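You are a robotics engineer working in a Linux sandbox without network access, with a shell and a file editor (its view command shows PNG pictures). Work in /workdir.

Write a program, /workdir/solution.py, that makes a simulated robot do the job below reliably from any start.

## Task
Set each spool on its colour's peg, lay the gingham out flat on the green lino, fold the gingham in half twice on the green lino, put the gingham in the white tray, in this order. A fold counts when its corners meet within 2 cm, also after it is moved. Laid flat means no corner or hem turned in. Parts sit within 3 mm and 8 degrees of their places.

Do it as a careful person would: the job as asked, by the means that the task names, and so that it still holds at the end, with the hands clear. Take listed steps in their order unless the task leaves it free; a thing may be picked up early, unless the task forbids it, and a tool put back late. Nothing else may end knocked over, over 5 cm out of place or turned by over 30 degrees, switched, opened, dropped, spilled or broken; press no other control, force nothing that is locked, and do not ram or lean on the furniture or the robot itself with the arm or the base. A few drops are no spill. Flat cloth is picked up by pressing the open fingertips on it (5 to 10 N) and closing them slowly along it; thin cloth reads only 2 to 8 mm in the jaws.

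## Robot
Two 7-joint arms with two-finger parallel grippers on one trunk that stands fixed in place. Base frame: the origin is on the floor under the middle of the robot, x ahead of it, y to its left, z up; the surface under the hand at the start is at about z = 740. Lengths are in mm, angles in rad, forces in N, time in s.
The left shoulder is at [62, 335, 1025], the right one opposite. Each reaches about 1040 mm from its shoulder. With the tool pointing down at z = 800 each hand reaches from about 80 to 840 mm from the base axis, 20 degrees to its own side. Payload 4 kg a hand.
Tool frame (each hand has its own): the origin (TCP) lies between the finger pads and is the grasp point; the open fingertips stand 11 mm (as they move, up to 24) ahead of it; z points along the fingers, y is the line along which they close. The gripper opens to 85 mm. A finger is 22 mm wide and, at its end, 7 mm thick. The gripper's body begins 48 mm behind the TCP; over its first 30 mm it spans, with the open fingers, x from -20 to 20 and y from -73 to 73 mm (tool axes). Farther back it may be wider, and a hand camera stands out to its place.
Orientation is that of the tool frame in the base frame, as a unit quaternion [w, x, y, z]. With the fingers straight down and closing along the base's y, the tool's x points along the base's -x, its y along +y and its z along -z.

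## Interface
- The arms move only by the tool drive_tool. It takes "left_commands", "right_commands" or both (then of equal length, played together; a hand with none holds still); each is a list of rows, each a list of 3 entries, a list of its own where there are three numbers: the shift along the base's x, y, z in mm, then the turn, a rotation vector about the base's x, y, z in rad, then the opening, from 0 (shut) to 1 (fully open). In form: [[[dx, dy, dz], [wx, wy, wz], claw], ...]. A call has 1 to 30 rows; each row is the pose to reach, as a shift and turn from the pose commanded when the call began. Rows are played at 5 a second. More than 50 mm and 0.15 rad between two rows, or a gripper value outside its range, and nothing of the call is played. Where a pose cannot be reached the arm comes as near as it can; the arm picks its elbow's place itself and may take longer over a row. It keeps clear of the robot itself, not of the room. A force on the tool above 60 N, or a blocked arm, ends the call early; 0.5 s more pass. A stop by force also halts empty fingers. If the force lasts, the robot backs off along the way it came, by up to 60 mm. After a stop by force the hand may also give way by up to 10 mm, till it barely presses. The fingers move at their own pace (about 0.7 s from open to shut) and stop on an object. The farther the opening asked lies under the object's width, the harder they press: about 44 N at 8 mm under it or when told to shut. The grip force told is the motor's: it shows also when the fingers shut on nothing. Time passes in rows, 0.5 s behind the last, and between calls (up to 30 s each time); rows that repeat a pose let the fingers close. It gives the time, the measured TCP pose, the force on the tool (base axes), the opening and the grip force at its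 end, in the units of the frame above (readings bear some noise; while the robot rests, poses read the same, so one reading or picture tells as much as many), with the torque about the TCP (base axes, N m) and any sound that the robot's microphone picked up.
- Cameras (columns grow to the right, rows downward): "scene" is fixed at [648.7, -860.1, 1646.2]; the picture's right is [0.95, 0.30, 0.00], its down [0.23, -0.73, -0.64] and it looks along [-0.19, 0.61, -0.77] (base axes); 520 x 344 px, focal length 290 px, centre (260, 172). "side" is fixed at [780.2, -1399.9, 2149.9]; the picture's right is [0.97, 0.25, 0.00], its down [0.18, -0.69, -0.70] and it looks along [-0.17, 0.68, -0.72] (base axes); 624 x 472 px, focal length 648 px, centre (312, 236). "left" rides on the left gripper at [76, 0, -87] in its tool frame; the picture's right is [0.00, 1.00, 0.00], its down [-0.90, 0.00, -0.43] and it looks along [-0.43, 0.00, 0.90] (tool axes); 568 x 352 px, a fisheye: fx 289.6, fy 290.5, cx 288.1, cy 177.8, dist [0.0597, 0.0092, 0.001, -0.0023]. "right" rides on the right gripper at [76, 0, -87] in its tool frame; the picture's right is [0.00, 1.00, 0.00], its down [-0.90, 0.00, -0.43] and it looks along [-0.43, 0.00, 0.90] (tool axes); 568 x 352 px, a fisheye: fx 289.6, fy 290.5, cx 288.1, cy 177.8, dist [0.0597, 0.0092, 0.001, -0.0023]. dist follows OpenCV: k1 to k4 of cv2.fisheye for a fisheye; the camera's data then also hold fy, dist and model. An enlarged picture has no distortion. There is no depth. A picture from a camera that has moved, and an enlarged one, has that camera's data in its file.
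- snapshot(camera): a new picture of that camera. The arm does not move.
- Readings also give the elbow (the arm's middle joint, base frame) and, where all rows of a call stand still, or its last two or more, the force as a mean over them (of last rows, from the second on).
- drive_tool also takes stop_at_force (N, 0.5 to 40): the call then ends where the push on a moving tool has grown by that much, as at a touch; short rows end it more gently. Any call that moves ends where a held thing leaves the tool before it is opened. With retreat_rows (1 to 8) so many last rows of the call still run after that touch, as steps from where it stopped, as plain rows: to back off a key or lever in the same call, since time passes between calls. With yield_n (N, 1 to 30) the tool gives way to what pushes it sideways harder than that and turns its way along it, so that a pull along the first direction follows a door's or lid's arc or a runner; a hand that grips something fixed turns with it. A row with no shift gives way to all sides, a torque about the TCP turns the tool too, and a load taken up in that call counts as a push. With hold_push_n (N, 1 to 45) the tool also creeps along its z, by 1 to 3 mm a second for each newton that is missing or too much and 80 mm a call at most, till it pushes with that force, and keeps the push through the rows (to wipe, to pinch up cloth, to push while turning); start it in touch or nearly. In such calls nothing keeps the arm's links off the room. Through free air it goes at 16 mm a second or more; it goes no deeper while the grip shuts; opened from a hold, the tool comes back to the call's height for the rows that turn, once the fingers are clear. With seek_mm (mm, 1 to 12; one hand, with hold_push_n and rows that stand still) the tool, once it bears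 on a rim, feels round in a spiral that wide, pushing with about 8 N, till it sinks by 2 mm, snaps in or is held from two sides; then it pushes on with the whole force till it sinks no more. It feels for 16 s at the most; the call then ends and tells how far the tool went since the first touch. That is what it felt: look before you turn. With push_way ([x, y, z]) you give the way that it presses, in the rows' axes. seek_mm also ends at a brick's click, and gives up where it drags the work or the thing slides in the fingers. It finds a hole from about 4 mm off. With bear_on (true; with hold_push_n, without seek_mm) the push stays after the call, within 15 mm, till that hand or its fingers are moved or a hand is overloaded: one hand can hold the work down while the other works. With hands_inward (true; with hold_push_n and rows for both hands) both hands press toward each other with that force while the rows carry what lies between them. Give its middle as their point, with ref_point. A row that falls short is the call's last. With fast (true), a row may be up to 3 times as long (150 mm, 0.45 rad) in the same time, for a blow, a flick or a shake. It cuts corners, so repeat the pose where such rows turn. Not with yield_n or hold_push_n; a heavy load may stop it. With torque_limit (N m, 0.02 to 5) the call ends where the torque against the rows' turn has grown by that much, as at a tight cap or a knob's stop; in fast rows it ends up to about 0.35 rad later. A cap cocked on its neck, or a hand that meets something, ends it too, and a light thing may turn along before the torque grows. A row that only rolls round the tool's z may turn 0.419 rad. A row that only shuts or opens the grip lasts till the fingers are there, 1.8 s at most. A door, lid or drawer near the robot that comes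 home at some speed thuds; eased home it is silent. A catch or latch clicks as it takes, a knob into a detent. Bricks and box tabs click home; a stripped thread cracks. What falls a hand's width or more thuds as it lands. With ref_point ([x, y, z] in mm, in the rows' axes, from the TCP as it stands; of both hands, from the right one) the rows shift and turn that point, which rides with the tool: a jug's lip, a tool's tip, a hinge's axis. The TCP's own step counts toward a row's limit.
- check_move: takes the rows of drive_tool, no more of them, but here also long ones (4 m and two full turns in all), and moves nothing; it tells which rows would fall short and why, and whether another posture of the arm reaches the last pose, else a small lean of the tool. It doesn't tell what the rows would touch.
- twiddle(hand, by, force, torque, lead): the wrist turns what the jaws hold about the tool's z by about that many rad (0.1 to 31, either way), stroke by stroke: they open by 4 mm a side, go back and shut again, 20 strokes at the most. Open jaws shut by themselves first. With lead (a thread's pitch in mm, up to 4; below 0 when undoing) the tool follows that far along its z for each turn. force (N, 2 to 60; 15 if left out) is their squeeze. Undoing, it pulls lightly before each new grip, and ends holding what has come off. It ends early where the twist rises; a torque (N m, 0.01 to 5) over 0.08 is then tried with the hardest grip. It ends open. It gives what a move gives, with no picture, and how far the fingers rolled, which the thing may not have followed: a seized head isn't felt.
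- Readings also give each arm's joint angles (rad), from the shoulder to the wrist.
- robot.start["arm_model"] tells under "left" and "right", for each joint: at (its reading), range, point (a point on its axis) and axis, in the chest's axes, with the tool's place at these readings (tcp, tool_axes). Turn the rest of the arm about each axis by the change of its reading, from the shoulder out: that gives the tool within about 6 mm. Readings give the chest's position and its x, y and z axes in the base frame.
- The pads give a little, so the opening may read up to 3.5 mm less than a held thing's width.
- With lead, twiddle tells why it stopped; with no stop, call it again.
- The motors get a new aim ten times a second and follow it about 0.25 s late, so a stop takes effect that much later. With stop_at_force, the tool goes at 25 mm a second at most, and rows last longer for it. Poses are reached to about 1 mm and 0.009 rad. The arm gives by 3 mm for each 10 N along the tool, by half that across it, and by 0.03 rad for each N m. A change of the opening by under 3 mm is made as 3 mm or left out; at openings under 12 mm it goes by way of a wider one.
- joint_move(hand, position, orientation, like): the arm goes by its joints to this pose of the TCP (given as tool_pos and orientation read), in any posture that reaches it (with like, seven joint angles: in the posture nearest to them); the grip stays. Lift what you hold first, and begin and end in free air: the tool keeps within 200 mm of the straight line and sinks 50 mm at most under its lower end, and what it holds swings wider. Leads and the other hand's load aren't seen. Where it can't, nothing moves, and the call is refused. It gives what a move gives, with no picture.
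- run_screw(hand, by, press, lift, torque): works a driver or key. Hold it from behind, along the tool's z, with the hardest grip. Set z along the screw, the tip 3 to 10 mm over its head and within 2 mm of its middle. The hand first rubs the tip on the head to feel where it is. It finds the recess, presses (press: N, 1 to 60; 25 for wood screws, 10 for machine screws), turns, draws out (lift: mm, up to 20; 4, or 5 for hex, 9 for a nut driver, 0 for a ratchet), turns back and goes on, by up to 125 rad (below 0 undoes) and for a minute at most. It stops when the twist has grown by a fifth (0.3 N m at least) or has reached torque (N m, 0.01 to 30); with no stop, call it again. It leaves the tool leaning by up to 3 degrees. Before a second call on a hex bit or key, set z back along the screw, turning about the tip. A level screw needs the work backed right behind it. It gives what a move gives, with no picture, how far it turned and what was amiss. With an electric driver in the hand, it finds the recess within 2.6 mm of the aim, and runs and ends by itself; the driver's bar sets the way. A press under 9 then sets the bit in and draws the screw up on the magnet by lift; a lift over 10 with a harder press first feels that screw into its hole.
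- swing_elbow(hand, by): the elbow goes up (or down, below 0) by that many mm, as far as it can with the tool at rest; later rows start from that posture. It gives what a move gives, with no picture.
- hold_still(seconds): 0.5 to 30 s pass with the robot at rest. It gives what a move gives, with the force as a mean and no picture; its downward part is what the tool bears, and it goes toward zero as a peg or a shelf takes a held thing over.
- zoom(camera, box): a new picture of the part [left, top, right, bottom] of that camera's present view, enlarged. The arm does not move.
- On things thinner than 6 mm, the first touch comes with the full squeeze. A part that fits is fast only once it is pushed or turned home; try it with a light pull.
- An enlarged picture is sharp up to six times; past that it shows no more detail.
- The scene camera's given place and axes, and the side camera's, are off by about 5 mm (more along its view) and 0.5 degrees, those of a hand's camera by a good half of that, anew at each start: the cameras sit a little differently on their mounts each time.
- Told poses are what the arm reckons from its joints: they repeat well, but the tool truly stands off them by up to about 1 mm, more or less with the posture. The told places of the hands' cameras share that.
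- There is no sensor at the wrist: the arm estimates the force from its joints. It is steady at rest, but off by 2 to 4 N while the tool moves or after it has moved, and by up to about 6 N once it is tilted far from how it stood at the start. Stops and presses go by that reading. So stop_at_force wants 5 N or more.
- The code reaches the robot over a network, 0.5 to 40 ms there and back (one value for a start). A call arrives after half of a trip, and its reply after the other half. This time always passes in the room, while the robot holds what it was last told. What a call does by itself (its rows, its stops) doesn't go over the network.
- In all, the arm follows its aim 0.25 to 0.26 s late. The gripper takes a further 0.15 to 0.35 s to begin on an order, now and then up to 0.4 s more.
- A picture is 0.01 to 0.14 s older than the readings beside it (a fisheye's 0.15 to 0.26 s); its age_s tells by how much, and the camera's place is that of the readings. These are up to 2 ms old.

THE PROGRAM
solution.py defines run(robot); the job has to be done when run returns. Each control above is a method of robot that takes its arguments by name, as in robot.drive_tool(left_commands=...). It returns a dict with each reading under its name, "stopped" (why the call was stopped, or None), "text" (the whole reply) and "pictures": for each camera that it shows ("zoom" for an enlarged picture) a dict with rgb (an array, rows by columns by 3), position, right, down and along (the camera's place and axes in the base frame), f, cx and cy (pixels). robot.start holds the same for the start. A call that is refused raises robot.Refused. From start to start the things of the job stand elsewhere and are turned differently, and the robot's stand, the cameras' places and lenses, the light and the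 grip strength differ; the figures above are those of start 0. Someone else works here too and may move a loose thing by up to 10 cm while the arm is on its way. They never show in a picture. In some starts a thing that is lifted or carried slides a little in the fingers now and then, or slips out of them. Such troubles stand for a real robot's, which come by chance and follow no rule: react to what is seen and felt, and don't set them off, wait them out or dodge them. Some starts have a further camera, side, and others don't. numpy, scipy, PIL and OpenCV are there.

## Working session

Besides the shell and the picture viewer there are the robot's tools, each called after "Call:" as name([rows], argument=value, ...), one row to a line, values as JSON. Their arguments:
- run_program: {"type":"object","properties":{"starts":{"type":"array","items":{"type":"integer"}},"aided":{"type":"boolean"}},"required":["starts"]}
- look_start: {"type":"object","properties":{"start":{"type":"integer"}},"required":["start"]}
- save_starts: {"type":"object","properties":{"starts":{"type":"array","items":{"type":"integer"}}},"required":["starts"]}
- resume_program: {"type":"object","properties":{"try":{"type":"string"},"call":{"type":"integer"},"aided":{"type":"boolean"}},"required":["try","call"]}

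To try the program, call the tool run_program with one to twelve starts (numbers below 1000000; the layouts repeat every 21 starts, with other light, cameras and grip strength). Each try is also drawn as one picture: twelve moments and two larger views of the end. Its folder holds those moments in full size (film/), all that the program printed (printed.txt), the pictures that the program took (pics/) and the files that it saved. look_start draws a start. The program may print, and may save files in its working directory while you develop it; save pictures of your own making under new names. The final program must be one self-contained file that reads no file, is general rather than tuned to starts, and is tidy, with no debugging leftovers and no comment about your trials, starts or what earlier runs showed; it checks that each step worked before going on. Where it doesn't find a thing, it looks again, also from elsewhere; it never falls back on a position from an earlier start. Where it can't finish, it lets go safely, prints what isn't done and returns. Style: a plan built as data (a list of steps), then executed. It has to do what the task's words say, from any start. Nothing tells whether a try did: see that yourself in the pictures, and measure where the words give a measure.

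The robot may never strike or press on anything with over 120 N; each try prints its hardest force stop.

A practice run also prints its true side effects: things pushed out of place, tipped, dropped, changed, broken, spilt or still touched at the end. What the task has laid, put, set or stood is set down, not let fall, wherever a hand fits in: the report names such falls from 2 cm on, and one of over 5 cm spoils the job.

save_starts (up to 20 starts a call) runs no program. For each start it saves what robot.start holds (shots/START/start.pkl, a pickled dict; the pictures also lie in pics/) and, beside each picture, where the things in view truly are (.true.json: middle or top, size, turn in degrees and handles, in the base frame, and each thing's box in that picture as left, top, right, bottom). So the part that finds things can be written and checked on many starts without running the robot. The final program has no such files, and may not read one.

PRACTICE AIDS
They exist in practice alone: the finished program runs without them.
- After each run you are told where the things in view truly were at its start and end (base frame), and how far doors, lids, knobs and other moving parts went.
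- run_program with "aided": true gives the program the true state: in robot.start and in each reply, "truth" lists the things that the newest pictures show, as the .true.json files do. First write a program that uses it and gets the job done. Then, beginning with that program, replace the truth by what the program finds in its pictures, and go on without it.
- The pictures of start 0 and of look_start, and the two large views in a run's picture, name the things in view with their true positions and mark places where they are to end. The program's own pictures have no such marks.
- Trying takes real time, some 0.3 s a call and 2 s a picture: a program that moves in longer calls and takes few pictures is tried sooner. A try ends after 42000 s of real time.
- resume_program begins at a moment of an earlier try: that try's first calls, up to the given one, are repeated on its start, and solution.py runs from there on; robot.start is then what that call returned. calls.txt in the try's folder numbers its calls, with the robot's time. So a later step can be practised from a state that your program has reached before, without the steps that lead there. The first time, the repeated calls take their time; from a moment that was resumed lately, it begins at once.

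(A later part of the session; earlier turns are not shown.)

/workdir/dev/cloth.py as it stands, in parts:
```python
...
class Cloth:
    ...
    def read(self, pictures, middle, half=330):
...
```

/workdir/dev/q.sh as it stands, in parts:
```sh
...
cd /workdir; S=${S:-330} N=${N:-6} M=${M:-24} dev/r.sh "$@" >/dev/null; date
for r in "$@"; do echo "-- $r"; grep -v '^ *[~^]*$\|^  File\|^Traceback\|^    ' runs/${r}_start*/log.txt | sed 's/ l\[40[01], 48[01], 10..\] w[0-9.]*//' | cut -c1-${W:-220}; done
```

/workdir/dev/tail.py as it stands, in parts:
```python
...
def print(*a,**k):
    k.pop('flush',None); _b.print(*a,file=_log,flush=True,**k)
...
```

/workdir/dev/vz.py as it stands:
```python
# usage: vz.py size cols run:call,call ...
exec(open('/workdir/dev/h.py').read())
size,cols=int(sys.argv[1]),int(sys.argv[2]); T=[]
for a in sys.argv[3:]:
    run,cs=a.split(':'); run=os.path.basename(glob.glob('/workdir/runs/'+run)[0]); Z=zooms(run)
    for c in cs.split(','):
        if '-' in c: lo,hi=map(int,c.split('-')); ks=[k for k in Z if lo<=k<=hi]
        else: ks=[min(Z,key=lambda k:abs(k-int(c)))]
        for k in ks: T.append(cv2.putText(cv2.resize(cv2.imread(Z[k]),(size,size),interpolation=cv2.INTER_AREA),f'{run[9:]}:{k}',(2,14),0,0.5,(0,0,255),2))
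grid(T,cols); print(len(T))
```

```bash
cd /workdir && cat dev/cloth.py; cat dev/ov.sh
```

```text
# ---------------------------------------------------------------- the cloth

PINCH_WIDTH, PINCH_PUSH = 40.0, 6.0
SIDE_WIDTH, SIDE_HOLD = 35.0, 30.5
LANDING = ((44, 0.4), (33, 0.4), (24, 0.4), (14, 0.24), (5, 0.0))
GOOD_CORNER = 0.15
MOST_LAYS = 40
FACING_YAWS = {"left": np.pi / 2, "right": 3 * np.pi / 2}


def yaw_along(hand, way):
    """The yaw at which the fingers close along this way, so that it points to the other hand at a yaw of pi."""
    return np.pi + wrap(heading(way) + side_of(hand) * np.pi / 2)


def over_table(xy, yaw, width=PINCH_WIDTH):
    return Pose(at(xy, TABLE + tip_ahead(width) + 7), yaw, width=width)


def hem_pose(hand, hem, abreast=False):
    """The pose just over the cloth in which the fingers close along the hem; abreast, with the camera over the cloth."""
    if abreast:
        return over_table(hem.xy + 12 * hem.inward + (SIDE_HOLD - FROM_SIDE) * hem.along,
                          easy_yaw(hand, hem.xy, heading(-hem.inward), 2 * np.pi), SIDE_WIDTH)
    return over_table(hem.xy + FROM_HEM * hem.inward, yaw_along(hand, hem.along))


def arms_apart(poses):
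    """How far each hand is from the other arm, seen from above."""
    return min(np.linalg.norm(np.linspace(SHOULDER[hand], poses[hand].p, 40)[:, :2] - poses[other(hand)].p[:2], axis=1).min()
               for hand in HANDS)


class Cloth:
    """Lays the gingham out flat."""

    def __init__(self, bench, spools, tray):
        self.bench, self.arms, self.spools, self.tray = bench, bench.arms, spools, tray
        self.place = self.strip = self.near_end = self.far_end = self.wood = self.levels = self.view = self.sheet = None
        self.last_way = 1

    def choose_place(self):
        """Looks the table over and finds the widest strip of free lino."""
        self.bench.survey()
        view, lino = self.bench.table, self.bench.lino
        cloth = view.gingham()
        bare = view.grown(view.grown(view.lino | view.grown(cloth, 12), 12), -12)
        ys, x = view.xy[:, 0, 1], 510.0
        blocked = ys[np.any(~bare & (abs(view.xy[..., 0] - x) < SIDE / 2), 1)]
        room = abs(ys[:, None] - blocked).min(1) - SIDE / 2
        y = ys[np.argmax(np.minimum(room, 50) - 0.1 * abs(ys))]
        self.place, self.strip = np.array([x, y]), (blocked[blocked < y].max(), blocked[blocked > y].min())
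        ahead = ~bare & (abs(view.xy[..., 1] - y) < SIDE / 2 - 20) & (view.xy[..., 0] > x + SIDE / 2)
        self.near_end, self.far_end = view.xy[lino, 0].min(), np.min(view.xy[ahead, 0] - 30, initial=780)
        if self.wood is None:
            self.wood = view.grown(view.grown(~view.lino & ~view.grown(cloth, 20), -3), 4)
        board = view.box(self.spools.board, self.spools.way, 170, 95)
        floors = board | view.box(self.tray.middle, self.tray.way, TRAY_INSIDE, TRAY_INSIDE)
        things = view.grown(view.grown(self.wood & ~board, -6), 4) & ~view.grown(floors, -4)
        self.levels = {TABLE + 35: view.distance(things),
                       STAND_TOP + SPOOL_LENGTH + 2: view.distance(view.box(self.spools.stand, self.spools.way, 152, 32))}
        print(stamp(), "place", self.place, self.strip, self.near_end, self.far_end)  # dev

    def make_room(self):
        """Slides the tray a little way off if the cloth would hardly fit beside it."""
        self.tray.find()
        self.choose_place()
        lacking = SIDE + 85 - (self.strip[1] - self.strip[0])
        if lacking > 15 and not self.tray.slid:
            self.tray.slide(min(lacking, TRAY_PLAY))
            self.tray.find()
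            self.wood = None
            self.choose_place()
        print(stamp(), "tray", self.tray.middle, np.degrees(heading(self.tray.way)), TRUTH.get("white tray"))  # dev

    def read(self, pictures, middle, half=330):
        self.view = view = Map(pictures, TABLE + 2, middle, half)
        outlines = view.outlines(view.gingham(self.bench.table.at(self.wood, view.xy) > 0.5))
        if not outlines or area(outlines[0]) < (np.min(half) / 3.5) ** 2:
            raise Trouble("the gingham is not in sight")
        corners = find_corners(view, outlines[0])
        show(view, outlines[0], corners)  # dev
        return outlines[0], corners

    def inspect(self, middle):
        """The outline and corners of the cloth that lies about there, seen with both hands."""
        return self.read(self.bench.look_with_both([middle + [0, 115 * side_of(h)] for h in HANDS], 470), middle)

    def find(self):
        """The outline and corners of the cloth, wherever on the table it lies."""
        with contextlib.suppress(Trouble):
            outline, corners = self.inspect(self.place)
            if abs(outline - self.place).max() < 300:
                return outline, corners
        self.choose_place()
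        return self.read(self.bench.overview, (540, -85), np.array([400, 640]))

    def can_pinch(self, hand, pose):
        return in_reach(hand, pose, 20) and abs(pose.yaw - mid_yaw(hand, pose.p)) < 2.6 \
            and clearance(self.bench.table, self.levels, pose) > 0

    def bear(self, paths, push):
        """Takes the hands through these poses while they press down."""
        self.arms.move(paths, step=8, hold_push_n=push, push_way=[0, 0, -1])

    def press(self, hands, push):
        self.bear({hand: [self.arms.pose(hand).shifted(-4 * UP)] * 4 for hand in hands}, push)

    def gather(self, poses):
        """Presses the open fingertips on the cloth, shuts them and lifts a little."""
        self.bench.travel_both(poses)
        self.press(poses, PINCH_PUSH)
        self.bear({hand: [self.arms.pose(hand).but(width=0)] for hand in poses}, PINCH_PUSH)
        self.rise(poses, 28)
        state("pinched")  # dev
        return self.holds(poses)

    def put_back(self, poses):
        """Lowers what the fingers have gathered and draws it flat again by opening them."""
        self.arms.move({hand: [pose.but(width=0)] for hand, pose in poses.items()}, step=15)
        self.press(poses, PINCH_PUSH)
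        self.bear({hand: [self.arms.pose(hand).but(width=pose.width + 2)] for hand, pose in poses.items()}, PINCH_PUSH)
        self.rise(poses, 20)

    def pinch(self, poses):
        if not self.gather(poses):
            self.put_back(poses)
            raise Trouble("the fingers missed the cloth")

    def rise(self, hands, by):
        self.arms.move({hand: [self.arms.pose(hand).shifted(by * UP)] for hand in hands}, step=28)

    def holds(self, hands):
        return all(self.arms.opening(hand) > 0.9 for hand in hands)

    def check_hold(self, hands):
        if not self.holds(hands):
            raise Trouble("the cloth is not in the fingers")

    def take_hems(self, hems):
        """Looks at each hand's place on a hem from close by and pinches it."""
        abreast = len(hems) > 1
        self.bench.travel_both({hand: eye_pose(hand, hem.xy, 240, hem_pose(hand, hem, True).yaw if abreast else None)
                                for hand, hem in hems.items()})
        poses = {}
        for hand, hem in hems.items():
            found = [h for c in self.read([self.bench.picture(hand)], hem.xy, 130)[1] for h in c.hems
                     if norm(h.xy - hem.xy) < 25 and min(h.along @ hem.along, h.inward @ hem.inward) > 0.7]
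            view = self.view
            if not found and view.at(view.warmth, hem.xy + FROM_HEM * hem.inward) < 0.11:
                raise Trouble("a corner is no longer where it was seen")
            poses[hand] = hem_pose(hand, min(found or [hem], key=lambda h: norm(h.xy - hem.xy)), abreast)
        self.pinch(poses)

    def release(self, hands):
        self.arms.grip({hand: PINCH_WIDTH for hand in hands})
        self.rise(hands, 55)
        state("released")  # dev

    def let_go(self):
        """Lays down on the lino whatever the hands still hold, opens them and lifts them clear."""
        arms = self.arms
        holders = [hand for hand in HANDS if arms.asked[hand] == 0 and self.holds([hand])]
        for hand in HANDS:
            if hand not in holders[:1]:
                arms.grip({hand: 50})
                self.bench.lift_clear(hand)
        for hand in holders[:1]:
            with contextlib.suppress(Trouble):
                self.trail(hand)
            arms.grip({hand: 50})
        self.bench.go_home()

    def lane(self, hand):
        return self.place + [-200, -130 * side_of(hand)], self.place + [165, 25 + 180 * side_of(hand)]

    def trail(self, hand):
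        """Lifts the held cloth till it hangs free and lays it out behind the hand."""
        self.bench.park(other(hand))
        first, last = self.lane(hand)
        now, yaw = self.arms.pose(hand), yaw_along(hand, first - last)
        lift = [now.but(p=at(now.p, TABLE + 200)), Pose(at((now.p[:2] + self.place) / 2, TABLE + 450), now.yaw, width=0),
                Pose(at(first, TABLE + 470), yaw, width=0)]
        self.bench.go(hand, *[reachable(hand, pose) for pose in lift], step=35)
        self.arms.rest(1.0)
        lay = [Pose(at(first + t * (last - first), TABLE + z), yaw, width=0) for t, z in ((0.35, 300), (0.7, 130), (1, 60))]
        self.bench.go(hand, *[reachable(hand, pose) for pose in lay], step=28)
        state("trailed")  # dev
        self.check_hold([hand])

    def shake_out(self, outline):
        """Takes the heap by its top and draws it out, so that a corner trails behind."""
        view, middle = self.view, centroid(outline)
        inside = view.xy[view.grown(view.filled(outline), -15)][::23]
        options = ((hand, reachable(hand, over_table(xy, mid_yaw(hand, xy), 50)))
                   for xy in sorted(inside, key=lambda xy: norm(xy - middle))
                   for hand in sorted(HANDS, key=lambda h: norm(xy - SHOULDER[h][:2])))
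        hand, pose = next((option for option in options if self.can_pinch(*option)), (None, None))
        if not hand:
            raise Trouble("the gingham is out of reach")
        self.bench.park(other(hand))
        self.bench.travel(hand, pose.shifted((20 if area(outline) < 0.35 * SIDE ** 2 else 6) * UP))
        self.arms.grip({hand: 0})
        state("heap")  # dev
        if self.arms.opening(hand) < 1:
            self.arms.grip({hand: pose.width})
            self.pinch({hand: pose})
        return hand

    def abreast(self, middle, z, gap, yaws=None, turn=np.pi / 2):
        """Poses of the shut hands that far apart on a level line."""
        poses = {hand: Pose(at(middle + side_of(hand) * gap / 2 * toward(turn), TABLE + z),
                            yaws[hand] if yaws else np.pi, width=0) for hand in HANDS}
        return {hand: reachable(hand, within_reach(hand, pose)) for hand, pose in poses.items()}

    def move_abreast(self, stages, **options):
        self.bench.move({hand: [stage[hand] for stage in stages] for hand in HANDS}, **options)

    def gap(self):
        return norm(self.arms.pose("left").p - self.arms.pose("right").p)

    def hang(self, goal, height, yaws=None):
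        """Lifts the cloth by both hands and brings them side by side over the goal."""
        now = {hand: self.arms.pose(hand) for hand in HANDS}
        line, middle = now["left"].p - now["right"].p, (now["left"].p + now["right"].p)[:2] / 2
        turn = wrap(np.pi / 2 - heading(line))
        self.move_abreast([self.abreast(middle + t * (goal - middle), z * height, norm(line[:2]) - 4,
                                        {h: now[h].yaw + t * ((yaws[h] if yaws else np.pi) - now[h].yaw) for h in HANDS},
                                        heading(line) + t * turn)
                           for t, z in ((0, 0.33), (0.2, 0.66), (0.5, 0.95), (0.75, 1), (1, 1))], step=35)

    def draw_taut(self, middle, height, most, yaws=None):
        """Draws the hands apart till the cloth between them is taut; tells how far apart they are then."""
        for _ in range(4):
            goal = self.abreast(middle, height, max(self.gap(), most), yaws)
            free = self.arms.move({hand: [goal[hand]] for hand in HANDS}, stop_at_force=7)
            pull = (self.arms.force("right") - self.arms.force("left"))[1] / 2
            print("  stretch", round(self.gap()), round(pull, 1))  # dev
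            if free or pull > 2.5:
                break
        state("taut")  # dev
        self.check_hold(HANDS)
        return self.gap() - (0 if free else 7)

    def spread(self):
        """Hangs the cloth between the hands and lays it down behind them; tells how far apart they are."""
        end = self.place[0] + SIDE / 2 - 18
        start = np.array([end - 467, self.place[1]])
        self.hang(start, 385)
        gap = self.draw_taut(start, 385, 440)
        aside = max(gap - SIDE, 0) / 2
        self.move_abreast([self.abreast(start + [x, y], z, gap) for x, y, z in
                           ((0, 0, 368), (100, 0, 316), (422, aside, 64), (467, aside, 59))], step=25)
        state("laid")  # dev
        return gap

    def lay_by_sides(self, hems):
        """Hangs the cloth by two opposite hems, lays it down behind the hands and strokes the held pleat flat."""
        arms, way = self.arms, -np.sign(hems["left"].along[0])
        yaws = FACING_YAWS
        end = self.place + [way * (SIDE / 2 - 62), 0]
        start = np.array([np.clip(end[0] - way * 440, 215, self.far_end), end[1]])
        self.take_hems(hems)
        self.hang(start, 355, yaws)
        gap = self.draw_taut(start, 355, max(self.gap() + 6, SIDE - 28), yaws)

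        def stage(xy, tips, tilt=0.0):
            poses = self.abreast(xy, tips + tip_ahead(0), gap, yaws)
            return {hand: pose.but(lean=[way * tilt, 0]).shifted(tip_ahead(0) * np.array([-way * np.sin(tilt), 0, np.cos(tilt) - 1]))
                    if tilt else pose for hand, pose in poses.items()}

        landing = [stage(end, tips, tilt) for tips, tilt in LANDING]
        self.move_abreast([stage(start, 314), stage(start + [way * 105, 0], 276), stage(end - [way * 40, 0], 50),
                           landing[0]], step=25)
        self.move_abreast(landing[1:], step=10)
        state("lowered")  # dev
        self.press(HANDS, PINCH_PUSH)
        self.bear({hand: [arms.pose(hand).but(width=SIDE_WIDTH + 4)] for hand in HANDS}, PINCH_PUSH)
        self.bear({hand: [arms.pose(hand).shifted([way * 25, 0, 0])] for hand in HANDS}, 4)
        self.rise(HANDS, 55)
        self.last_way = way
        state("smoothed")  # dev

    def next_corner(self, holder, aim, adjacent):
        """Takes, with the free hand, the best corner of the cloth that trails behind the holder."""
        free, held = other(holder), self.arms.pose(holder)
        yaw = yaw_along(free, held.p[:2] - aim)
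        options = []
        for corner in self.read([self.bench.look(free, aim, 430, yaw + np.pi / 2, WIDE)], aim, 300)[1]:
            distance = norm(corner.xy - held.p[:2])
            for hem in corner.hems:
                pose = hem_pose(free, hem)
                if self.can_pinch(free, pose) and arms_apart({free: pose, holder: held}) > 165:
                    merit = min(corner.quality, 0.45) + (235 < distance < 345) * (0.5 if adjacent else 0.2 * (corner.quality > 0.15))
                    options.append((merit + distance / 4000 + 0.02 * hem.along @ unit(held.p[:2] - hem.xy), corner, hem))
        if not options:
            raise Trouble("no second corner is free")
        _, corner, hem = max(options, key=lambda option: option[0])
        print("  next", corner.xy, round(corner.quality, 2), round(norm(corner.xy - held.p[:2])))  # dev
        self.take_hems({free: hem})

    def open_out(self, holder, by_corner):
        """Opens the held cloth out, taking corner after corner with the free hand till two of them share a hem."""
        spread = False
        for _ in range(5):
            if not spread:
                self.trail(holder)
            aim = self.place + [-40, 0] if spread else np.mean(self.lane(holder), 0) + [-50, -45 * side_of(holder)]
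            self.next_corner(holder, aim, spread)
            spread, by_corner = by_corner, True
            if spread and self.spread() < 350:
                break
            self.release([holder])
            holder = other(holder)
        self.release([hand for hand in HANDS if self.arms.asked[hand] == 0])

    def best_pair(self, outline, corners):
        """Places on two opposite hems, near the ends of the hem between them, that the hands can take together; or None."""
        pairs, open_share = [], area(outline) / SIDE ** 2
        for left, right in itertools.permutations(corners, 2):
            line, front = left.xy - right.xy, (left.hem_toward(right.xy), right.hem_toward(left.xy))
            hems = {hand: corner.hems[corner.hems[0] is hem] for hand, corner, hem in zip(HANDS, (left, right), front)}
            shared = min(-front[0].along @ unit(line), front[1].along @ unit(line), front[0].inward @ front[1].inward) > 0.85
            square = min(-side_of(hand) * hem.inward @ unit(line) for hand, hem in hems.items()) > 0.7
            quality = min(left.quality, right.quality)
            if shared and square and 270 < norm(line) < SIDE + 25 and unit(line)[1] > 0.6 and (quality > 0.2 or open_share > 0.65) \
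                    and all(self.can_pinch(hand, hem_pose(hand, hem, True)) for hand, hem in hems.items()):
                pairs.append((quality + min(norm(line), SIDE) / 200 + 0.3 * self.last_way * front[0].inward[0], hems))
        return max(pairs, key=lambda pair: pair[0])[1] if pairs else None

    def lay_flat(self):
        """Lays the cloth down by a hem again and again; where that gains nothing, opens it out anew from a corner."""
        self.last_way, widest, idle = 1, 0, 0
        for attempt in range(MOST_LAYS):
            self.bench.untwist()
            outline, corners = self.find()
            self.sheet = Sheet(outline)
            print("  sheet", self.sheet.sides, round(self.sheet.flaw, 1), round(self.sheet.area / SIDE ** 2, 3))  # dev
            if self.sheet.is_flat():
                return
            idle = 0 if self.sheet.area > 1.015 * widest else idle + 1
            widest = max(widest, self.sheet.area)
            pair = self.best_pair(outline, corners) if idle < (2 if widest < 0.9 * SIDE ** 2 else 3) else None
            singles = [(hand, hem) for c in corners if c.quality > GOOD_CORNER for hem in c.hems
                       for hand in sorted(HANDS, key=lambda h: -side_of(h) * (c.xy - self.place)[1])
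                       if self.can_pinch(hand, hem_pose(hand, hem))]
            try:
                if pair:
                    self.lay_by_sides(pair)
                    continue
                self.last_way, widest = 1, 0
                if singles:
                    hand, hem = singles[attempt % len(singles) if idle else 0]
                    self.bench.park(other(hand))
                    self.take_hems({hand: hem})
                    self.open_out(hand, True)
                else:
                    self.open_out(self.shake_out(outline), False)
            except Trouble as trouble:
                print(f"gingham: {trouble}; looking again")
                self.let_go()
        raise Trouble("the gingham does not lie flat")
#!/bin/bash
for d in /workdir/runs/$1_start*; do echo -n "## ${d##*start}: "; grep -h "== lay\|FOLD\|could not\|JOB\|job is\|ABORT\|Error" $d/log.txt | grep -v "not again" | python3 -c "
import sys,re
for l in sys.stdin:
    t=re.search(r' (t\d+)\]',l); t=t[1] if t else ''
    if 'FOLD' in l:
        m=re.search(r'miss (\[.*?\])',l)
        if m: m=eval(m[1]); print(f'{t}:F1={m[1]}' if m[2]>200 else f'F2={m[-1]}',end=' ')
        else: print(t+':F',end=' ')
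    elif '== lay' in l: print(t+':LAY',end=' ')
    elif 'JOB' in l: print(t+':DONE |',end=' ')
    else: print('('+l.strip().replace('could not ','')[:100]+')',end=' ')
"; echo; done
```

```bash
cd /workdir && for s in 160 162 163 164 166 167 173 179; do echo "== $s"; grep -E "FOLD u|could not|JOB" runs/237_start$s/log.txt | sed 's/  */ /g' | cut -c1-105; done
```

```text
== 160
[302 t513] FOLD u [0.7 4.3] v [3.1 9.3] flaw 8.3 miss [9, 22, 363, 365, 377, 378] [[518, -282, 762], [520
[336 t591] FOLD u [8.5 9. ] v [6.7 6.1] flaw 5.9 miss [9, 11, 13, 34, 43, 45] l[400, 480, 1070] w24.3 [[4
[371 t658] FOLD u [ 4.8 16.8] v [6.1 3.7] flaw 12.7 miss [11, 16, 20, 24, 40, 41] [[448, -380, 749], [469
could not make sure that it lies folded in the tray: the corners do not meet
== 162
[435 t752] FOLD u [4.6 3.1] v [0.9 6.5] flaw 6.2 miss [3, 6, 353, 355, 358, 360] [[533, 126, 742], [535, 
[469 t822] FOLD u [8.7 5. ] v [4.4 4.8] flaw 5.1 miss [5, 8, 10, 10, 12, 14] l[400, 480, 1070] w24.5 [[53
[503 t884] FOLD u [31.1 10.1] v [6.6 5.5] flaw 9.7 miss [5, 8, 9, 9, 10, 13] [[517, -318, 748], [505, -32
could not make sure that it lies folded in the tray: the corners do not meet
== 163
[380 t694] FOLD u [2.7 4.5] v [-4.2 6.3] flaw 6.9 miss [5, 7, 353, 355, 359, 361] [[555, 171, 742], [552,
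[414 t763] FOLD u [8.5 4.5] v [8.2 0.9] flaw 6.6 miss [5, 6, 6, 8, 9, 10] l[400, 479, 1070] w24.0 [[555, 
[449 t828] FOLD u [1.3 6. ] v [2.8 2.7] flaw 6.7 miss [3, 5, 5, 8, 8, 9] [[522, -318, 746], [515, -317, 7
[458 t845] JOB DONE [3, 5, 5, 8, 8, 9]
could not again: again
[595 t1120] FOLD u [0.5 5.1] v [2.7 6.9] flaw 13.6 miss [2, 6, 374, 375, 379, 380] [[521, 183, 742], [519
== 164
== 166
[257 t441] FOLD u [2.8 3.3] v [2.6 4.8] flaw 5.4 miss [7, 8, 354, 355, 358, 359] [[531, 217, 741], [530, 
[291 t514] FOLD u [10.7 3. ] v [1.8 8.7] flaw 7.3 miss [2, 4, 8, 9, 11, 13] l[400, 480, 1070] w24.5 [[533
[326 t582] FOLD u [3.2 2.3] v [9.5 9.9] flaw 6.8 miss [2, 3, 17, 17, 19, 19] [[455, -264, 745], [454, -24
[335 t599] JOB DONE [2, 3, 17, 17, 19, 19]
could not again: again
== 167
[398 t718] FOLD u [0.6 2.7] v [3. 7.4] flaw 8.1 miss [4, 8, 369, 370, 377, 378] [[522, -234, 742], [518, 
[432 t788] FOLD u [6.9 5.9] v [3.6 3.9] flaw 7.4 miss [7, 8, 11, 14, 14, 14] l[400, 480, 1070] w23.7 [[51
[467 t855] FOLD u [ 5.2 14.3] v [ 2.5 31.6] flaw 11.7 miss [2, 4, 11, 12, 13, 14] [[537, -311, 752], [539
could not make sure that it lies folded in the tray: the corners do not meet
== 173
[276 t480] FOLD u [5.8 0.4] v [-1.3 7.1] flaw 7.6 miss [5, 8, 352, 353, 359, 360] [[532, -338, 741], [528
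[310 t552] FOLD u [8.2 4.5] v [5.9 6. ] flaw 6.0 miss [4, 4, 8, 8, 8, 10] l[400, 480, 1069] w24.4 [[533, 
[345 t622] FOLD u [6.5 9. ] v [9.5 2.6] flaw 9.4 miss [4, 4, 8, 9, 9, 11] [[488, -414, 752], [490, -412, 
[354 t639] JOB DONE [4, 4, 8, 9, 9, 11]
could not again: again
[476 t884] FOLD u [3.7 2.3] v [2.4 5.6] flaw 6.7 miss [4, 7, 352, 354, 357, 359] [[530, -338, 741], [528,
[510 t955] FOLD u [9. 3.9] v [6.1 4.9] flaw 5.9 miss [5, 6, 9, 11, 12, 15] l[400, 480, 1070] w24.4 [[533,
[545 t1020] FOLD u [ 1.7 14.6] v [8.3 7.5] flaw 13.9 miss [3, 8, 14, 15, 18, 20] [[485, -419, 756], [493,
[554 t1037] JOB DONE [3, 8, 14, 15, 18, 20]
could not again: again
== 179
[406 t768] FOLD u [1.5 3.1] v [0.5 7.1] flaw 4.2 miss [4, 8, 375, 376, 377, 378] [[521, 38, 741], [523, 3
[440 t840] FOLD u [6.8 2.4] v [3.6 4.9] flaw 4.7 miss [4, 5, 5, 5, 8, 8] l[400, 480, 1069] w24.3 [[521, -
[474 t901] FOLD u [2.4 6.9] v [5.5 3.5] flaw 6.1 miss [4, 6, 9, 9, 9, 10] [[530, -402, 745], [532, -402, 
[483 t918] JOB DONE [4, 6, 9, 9, 9, 10]
could not again: again
```

```bash
cd /workdir && grep -E "FOLD u" runs/237_start160/log.txt | sed 's/  */ /g' | cut -c1-220;  grep -B12 -m1 "== fold" runs/237_start160/log.txt | sed 's/  */ /g' | cut -c1-200 | tail -5; python3 dev/vz.py 500 3 237_start160:302,336,371 237_start162:503 237_start167:467 237_start173:545
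```

```text
[302 t513] FOLD u [0.7 4.3] v [3.1 9.3] flaw 8.3 miss [9, 22, 363, 365, 377, 378] [[518, -282, 762], [520, -296, 745], [523, 82, 741], [522, 81, 750]] 0.51
[336 t591] FOLD u [8.5 9. ] v [6.7 6.1] flaw 5.9 miss [9, 11, 13, 34, 43, 45] l[400, 480, 1070] w24.3 [[489, -9, 751], [521, 1, 747], [529, 10, 741], [528, 9, 750]] 0.27
[371 t658] FOLD u [ 4.8 16.8] v [6.1 3.7] flaw 12.7 miss [11, 16, 20, 24, 40, 41] [[448, -380, 749], [469, -369, 755], [485, -362, 745], [484, -364, 756]] 0.27
[272 t468] lowered l[392, 57, 770] w2.9 r[392, -274, 768] w2.9 [[687, -288, 758], [377, -285, 741], [379, 70, 741], [695, 69, 747]] 0.87
[276 t473] smoothed [[686, -288, 758], [341, -291, 741], [339, 70, 741], [691, 72, 747]] 0.96
[281 t478] see [([340, 69], 0.82, 1), ([697, 72], 0.81, 6), ([339, -295], 0.71, 5), ([693, -299], 0.7, 13)] 0.96
 sheet [349.1 377.4 361.3 368.4] 7.8 1.019
[281 t478] == fold the gingham in half
6
```

View /workdir/view/m.png

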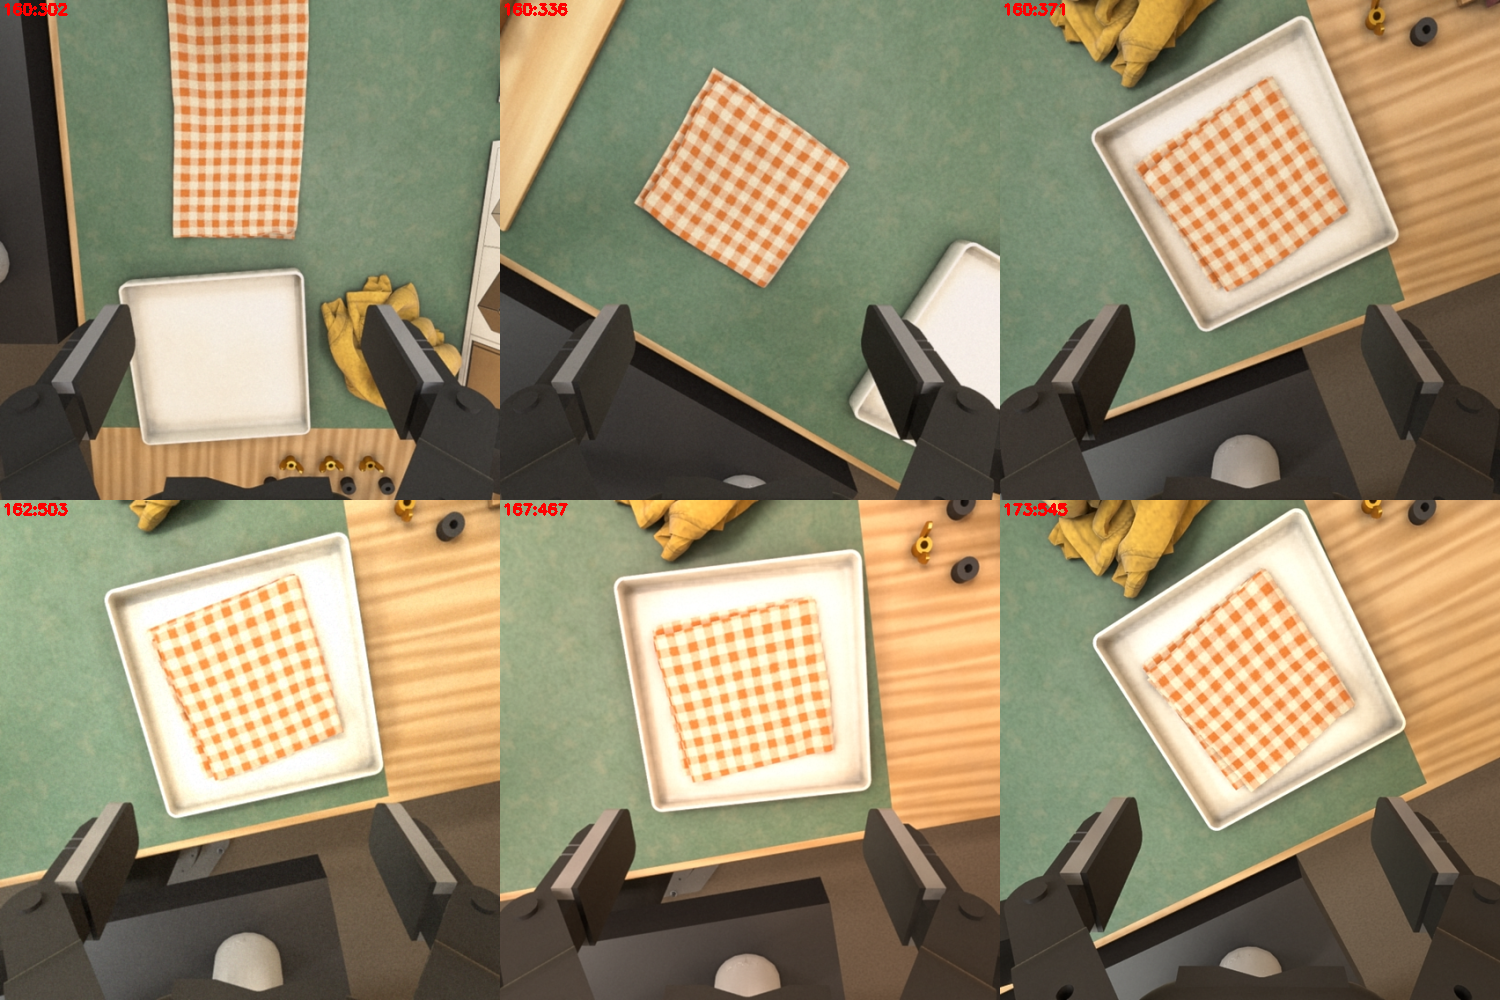

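```bash
cd /workdir; cat dev/fine.py | head -40
```

```text
import sys,re,glob,collections,numpy as np
# per fine lay: variant, way, area/flaw before -> after
R=collections.defaultdict(list)
for run in sys.argv[1:]:
  for d in sorted(glob.glob(f'/workdir/runs/{run}_start*'),key=lambda d:int(d.split('start')[-1])):
    out=[]; pend=None; before=None; var=None
    for l in open(d+'/log.txt'):
        m=re.match(r'\[(\d+) t(\d+)\]',l)
        if m: c,t=m.groups()
        if l.startswith('  sheet'):
            w=l.replace('[',' ').replace(']',' ').split(); sides=list(map(float,w[1:5])); f,a=float(w[5]),float(w[6]); flat=min(sides)>348 and f<8 and .995<a<1.1
            if pend: out.append(f"v{var}{pend}{a*100:.0f}/{f:.0f}{'!' if flat else ''}"); R[var].append((before>.93,flat,pend))
            elif not out or not out[-1].startswith('('): out.append(f"({c}@{t}:{a*100:.0f})")
            else: out[-1]=f"({c}@{t}:{a*100:.0f})"
            pend=None; before=a
        elif l.startswith('  var'): var=int(l.split()[1])
        elif ' smoothed' in l or ' lowered' in l:
            x=re.search(r' l\[(\d+)',l)
            if x: pend='>' if int(x[1])>510 else '<'
    print(d.split('start')[-1],' '.join(out))
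for v in sorted(R): r=np.array([x[:2] for x in R[v]]); print('var',v,'from open',r[r[:,0],1].sum(),'/',r[:,0].sum(),'from rough',r[~r[:,0],1].sum(),'/',(~r[:,0]).sum())
```

```bash
cd /workdir && cat dev/clog.py; cat dev/rough.py; python3 dev/rough.py 237 2>&1 | cut -c1-330 | head -40
```

```text
def gtruth():
    g=TRUTH.get('gingham')
    return (np.round(g['own_corners']).astype(int).tolist(),g['lies_open']) if g else None
SHOWN=[0]; CUR={}
def show(view,outline,corners,tag=''):
    im=np.ascontiguousarray(view.rgb[:,:,::-1].clip(0,255).astype(np.uint8)); px=lambda p:tuple(np.round((np.array(p[:2])-view.origin)/view.grain).astype(int).tolist())
    cv2.polylines(im,[np.round((outline-view.origin)/view.grain).astype(np.int32)],True,(255,0,0),1)
    g=gtruth()
    for t in g[0] if g else []: cv2.circle(im,px(t),6,(255,0,255),2)
    im=np.ascontiguousarray(im[::-1])
    for c in corners:
        if c.quality>0.04:
            x,y=px(c.xy-24*unit(c.hems[0].along+c.hems[1].along)); cv2.putText(im,'%d'%(100*c.quality),(x-12,len(im)-y+6),0,0.75,(0,255,255),2)
    SHOWN[0]+=1; big=len(im)>280
    cv2.imwrite(f"{'v' if big else 'c'}{TRUTH.get('call',0):03d}.jpg",im)
    print(stamp(),'see' if big else ' close',[(np.round(c.xy).astype(int).tolist(),round(float(c.quality),2))+((round(min(norm(c.xy-t[:2]) for t in g[0])),) if g else ()) for c in corners[:4 if big else 1] if c.quality>0.04],g[1] if g and big else '')
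def state(tag):
    r=CUR['B'].arms.last; i=lambda v:np.round(v).astype(int).tolist()
    print(stamp(),tag,*[f"{h[0]}{i(r[h+'_tool_pos'])} w{r[h+'_gripper_width']}" for h in HANDS if CUR['B'].arms.asked[h]<30],*(gtruth() or ()))
FINE=[0]
def ENOUGH(): return FINE[0]>=0
def begin(robot,limit):
    LIMIT[0]=limit; B=CUR['B']=Bench(Spy(robot)); return B
import sys,re,glob,numpy as np
# one token per rough-stage event: pinch width, distance to the nearest two true corners, taut gap, open share
for d in sorted(glob.glob(f'/workdir/runs/{sys.argv[1]}_start*'),key=lambda d:int(d.split('start')[-1])):
    out=[]; prev={}
    for l in open(d+'/log.txt'):
        m=re.match(r'\[(\d+) t(\d+)\] (pinched|heap|taut|laid|trailed|released) (.*)',l)
        if l.startswith('  sheet'): out.append(f"[{float(l.split()[-1])*100:.0f}]"); prev={}
        elif l.startswith('  next'): out.append('n'+l.split()[-2][1:]+'@'+l.split()[-1])
        elif 'looking again' in l and 'gingham' in l: out.append('!'+l.split(': ')[1][:14])
        elif m and '[[' in l:
            H={h:(np.array(eval(p)),float(w)) for h,p,w in re.findall(r'([lr])(\[.*?\]) w([\d.]+)',l)}; T=np.array(eval(l[l.index('[['):l.index(']]')+2]))
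            if m[3] in('pinched','heap'):
                new=[h for h in H if h not in prev]
                if len(new)==1: p,w=H[new[0]]; D=np.sort(np.linalg.norm(T[:,:2]-p[:2],axis=1)); out.append(f"{m[3][0].upper()}w{w}({D[0]:.0f},{D[1]:.0f})")
                else: out.append('pair')
            elif m[3]=='taut' and len(H)==2: out.append(f"^{np.linalg.norm(H['l'][0]-H['r'][0]):.0f}"+'*'*int((T[:,2]>1000).sum()-2))
            elif m[3]=='trailed': out.append('tr'+'*'*int(min(np.sort(np.linalg.norm(T-p,axis=1))[1] for p,_ in H.values())<110))
            prev=H
    print(d.split('start')[-1],' '.join(out))
160 [33] Pw2.9(12,172) tr n.24@322 Pw3.5(39,55) ^283 [85] pair ^330 [83] pair ^330 [102] pair pair pair [24] Hw0.0(95,115) pair tr* !no second corn tr* [28] Pw2.6(26,87) tr n.08@436 Pw2.9(16,124) ^439 n.01@428 Pw2.6(38,235) ^429 n.07@396 Pw4.5(33,187) ^392 n.06@388 Pw3.8(30,248) ^406 n.02@404 Pw1.9(54,162) ^387 [41] Hw2.9(112,12
161 [30] Pw2.3(15,159) tr n.39@420 Pw2.9(45,130) ^435 n.46@273 Pw2.9(15,90) ^230 [76] pair ^335 !the cloth is n tr [38] Pw2.9(10,246) tr n.8@399 Pw2.9(12,129) ^422 n.78@288 Pw3.1(15,82) ^282 [63] Pw2.3(27,195) tr n.0@448 Pw2.1(29,167) ^438 n.03@277 Pw2.3(26,30) ^277 [83] pair ^343 [102] pair ^347 [102] pair ^350 [88] pair ^352 [
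162 [29] Hw3.2(57,99) tr n.28@229 Pw2.4(31,100) tr n.68@427 Pw2.4(6,148) ^440 n.82@292 Pw4.1(8,19) ^265* [42] Pw2.4(13,188) tr n.11@309 Pw3.6(74,139) ^275 [73] pair ^304 [71] pair ^280 [98] pair ^331 [103] pair pair pair [26] Hw0.0(126,128) pair tr* !the gingham is tr* [17] Pw2.7(39,39) tr* n.07@239 Pw4.4(39,49) ^199* [44] Pw2.4
163 [29] Hw4.1(54,111) tr !no second corn tr [22] Pw4.1(46,53) tr* n.8@355 Pw2.7(15,103) ^343* [50] Pw2.7(17,112) tr n.24@392 Pw2.7(18,157) ^439 n.84@319 Pw2.4(16,29) ^286 [87] pair ^335 [104] pair pair pair [24] Hw0.0(123,123) pair tr n.79@258 Pw2.7(22,35) tr n.81@436 Pw3.5(25,166) ^438 n.1@415 Pw2.7(18,225) ^432 n.25@263 Pw9.2
164 [28] Hw6.1(38,96) tr n.0@355 Pw1.7(32,93) tr n.56@276 Pw2.4(13,71) ^258 [93] pair ^352 [102] pair ^355 [102] pair ^357 [102] pair ^358 [102] Pw2.7(12,320) tr n.05@438 Pw2.7(44,146) ^439 n.81@305 Pw2.4(20,22) ^288 [85] pair ^334 [102] pair !the fingers mi [97] pair ^338 [103] pair ^332 [99] Pw2.7(23,296) tr n.0@438 Pw3.1(19,8
165 
166 [26] Hw3.1(53,100) tr n.01@203 Pw4.9(19,36) tr n.19@400 Pw3.8(18,47) ^408 n.0@281 Pw2.8(26,77) ^293 [81] pair ^332 [103] pair pair pair [23] Hw0.0(113,115) pair tr n.23@256 Pw3.5(19,28) tr* n.0@310 Pw2.4(17,45) ^264 [100] pair ^332 [102] pair ^331 [96] pair ^334 [95] pair ^335 [97] Pw2.8(23,296) tr n.0@425 Pw3.8(30,173) ^437
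167 [27] Hw3.3(44,100) tr n.71@207 Pw3.7(29,147) tr !no second corn tr* [24] Pw2.2(7,97) tr n.18@285 Pw2.2(46,82) ^348 [60] Pw3.0(17,165) tr n.6@431 Pw3.7(41,126) ^434 n.26@289 Pw3.0(23,25) ^270 [82] pair ^347 [103] pair pair pair [25] Hw0.0(118,118) pair tr !no second corn tr [24] Pw2.2(21,111) tr n.62@454 Pw2.2(18,136) ^439 n.
168 
173 [26] Hw3.2(43,102) tr n.69@311 Pw1.6(76,222) tr n.28@307 Pw2.4(13,75) ^266 [88] pair ^332 [102] pair pair pair [24] Hw0.0(115,116) pair tr* n.83@262 Pw2.8(19,120) tr n.77@440 Pw3.2(15,138) ^439 n.0@273 Pw2.4(17,31) ^303 [92] pair ^331 [102] pair pair pair [24] Hw0.0(113,115) pair tr* n.74@271 Pw2.8(21,34) tr n.82@449
178 
179 [28] Hw2.9(43,96) tr n.75@308 Pw1.9(66,187) tr n.77@404 Pw2.9(18,105) ^432 n.57@287 Pw4.8(9,31) ^263* [40] Hw1.6(102,102) tr n.18@299 Pw2.4(30,33) tr n.04@341 Pw3.5(9,155) ^323 [70] pair ^330 [100] pair ^351 [103] pair pair pair [24] Hw0.0(123,125) pair tr* !no second corn tr* [28] Pw2.4(22,101) tr n.75@444 Pw2.4(13,122) ^43
```

```bash
cd /workdir && cat > dev/t13.py <<'E'
import re,glob,cv2,numpy as np,sys
T=[]
for d in sorted(glob.glob(f'/workdir/runs/{sys.argv[1]}')):
    L=open(d+'/log.txt').read().split('\n')
    for i,l in enumerate(L):
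        if l.startswith('  sheet') and float(l.split()[-1])>0.94:
            c=int(L[i-1][1:].split()[0]); sm=[x for x in L[:i] if '[[' in x and ('smoothed' in x or 'released' in x)][-1]
            z=[p[2]-740 for p in eval(sm[sm.index('[['):sm.index(']]')+2])]; ok='== fold' in L[i+1]
            print(d[-3:],c,re.sub(' +',' ',l),z,'FLAT' if ok else '')
            if not ok or len(sys.argv)>2: T.append(cv2.putText(cv2.resize(cv2.imread(f'{d}/v{c:03d}.jpg')[100:-100,100:-100],(320,320),interpolation=cv2.INTER_AREA),f'{d[-3:]}:{c}',(2,14),0,0.5,(0,0,255),2))
T+=[T[0]*0]*(-len(T)%5); cv2.imwrite('/workdir/view/m.png',np.vstack([np.hstack(T[i:i+5]) for i in range(0,len(T),5)]))
E
python3 dev/t13.py '237_*'
```

```text
160 281  sheet [349.1 377.4 361.3 368.4] 7.8 1.019 [18, 1, 1, 7] FLAT
161 401  sheet [356.5 373.3 351.9 372.4] 14.6 1.017 [13, 2, 1, 18] 
161 423  sheet [354.9 374. 355.5 375.1] 13.9 1.024 [13, 2, 1, 18] 
161 467  sheet [357.3 371.9 355.6 379.6] 13.6 1.031 [13, 2, 1, 18] 
161 535  sheet [341.4 381. 358.9 360.1] 13.8 0.993 [1, 1, 2, 9] 
161 557  sheet [352.3 371. 354. 375.7] 14.4 1.015 [1, 1, 1, 1] 
161 579  sheet [352.9 375.3 357.4 374.9] 14.2 1.025 [1, 1, 1, 1] 
161 601  sheet [354.3 376.3 353. 374.3] 13.9 1.022 [1, 1, 1, 1] 
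162 392  sheet [373.5 354.6 365.7 345.6] 35.7 0.985 [7, 1, 1, 7] 
162 414  sheet [373.5 355.4 373.7 357.4] 4.2 1.028 [3, 1, 1, 7] FLAT
163 359  sheet [378.2 355.1 377.1 360.2] 7.1 1.042 [1, 1, 4, 4] FLAT
163 574  sheet [357.3 373.6 357.2 375.1] 4.2 1.032 [1, 2, 1, 3] FLAT
164 302  sheet [355.6 368.4 360.3 374.3] 12.3 1.023 [1, 2, 1, 1] 
164 324  sheet [356.4 368. 360.2 375.5] 11.6 1.025 [1, 1, 1, 1] 
164 346  sheet [358.5 367.6 356.1 377.1] 11.9 1.023 [1, 1, 1, 1] 
164 372  sheet [353.3 367.8 361.8 376.6] 12.3 1.024 [1, 2, 2, 1] 
164 440  sheet [378.7 348.2 377.5 354.9] 9.8 1.023 [2, 1, 1, 12] 
164 464  sheet [352.2 330.5 379.1 359.6] 10.3 0.97 [2, 1, 1, 12] 
164 486  sheet [378.1 350.3 377.8 354.7] 9.9 1.026 [2, 1, 1, 13] 
164 508  sheet [359.3 347.1 371.1 358.8] 11.5 0.991 [1, 1, 1, 12] 
164 591  sheet [360.6 371.2 356.4 372. ] 3.8 1.028 [1, 1, 3, 1] FLAT
166 236  sheet [374.6 352.7 377.9 355.7] 4.2 1.027 [2, 1, 1, 7] FLAT
166 399  sheet [371.1 338.8 380.5 357.5] 36.3 0.997 [5, 1, 1, 1] 
166 421  sheet [367.1 355.3 380. 357.4] 16.5 1.024 [3, 1, 1, 10] 
166 443  sheet [347.5 356.4 349.8 356.3] 5.7 0.958 [1, 13, 1, 1] 
166 465  sheet [333. 358.3 355.5 354.6] 6.6 0.946 [1, 9, 1, 1] 
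166 487  sheet [350.9 356.8 350.2 357.3] 4.4 0.966 [1, 9, 1, 1] 
167 377  sheet [355. 376.4 359. 376.2] 5.1 1.035 [1, 3, 1, 1] FLAT
167 582  sheet [375.9 358.4 373.4 360.9] 8.1 1.036 [2, 1, 1, 10] 
167 604  sheet [368.8 358.2 373.3 359.8] 5.4 1.026 [2, 1, 1, 11] FLAT
173 255  sheet [377.8 349.1 370.9 357.9] 5.1 1.02 [1, 1, 1, 1] FLAT
173 455  sheet [375.2 349.7 375.3 355. ] 5.0 1.019 [1, 1, 1, 1] FLAT
179 363  sheet [346.6 370.1 353. 366.3] 4.8 0.995 [1, 5, 1, 36] 
179 385  sheet [358.3 372.4 356.6 377.7] 6.7 1.034 [1, 1, 1, 1] FLAT
```

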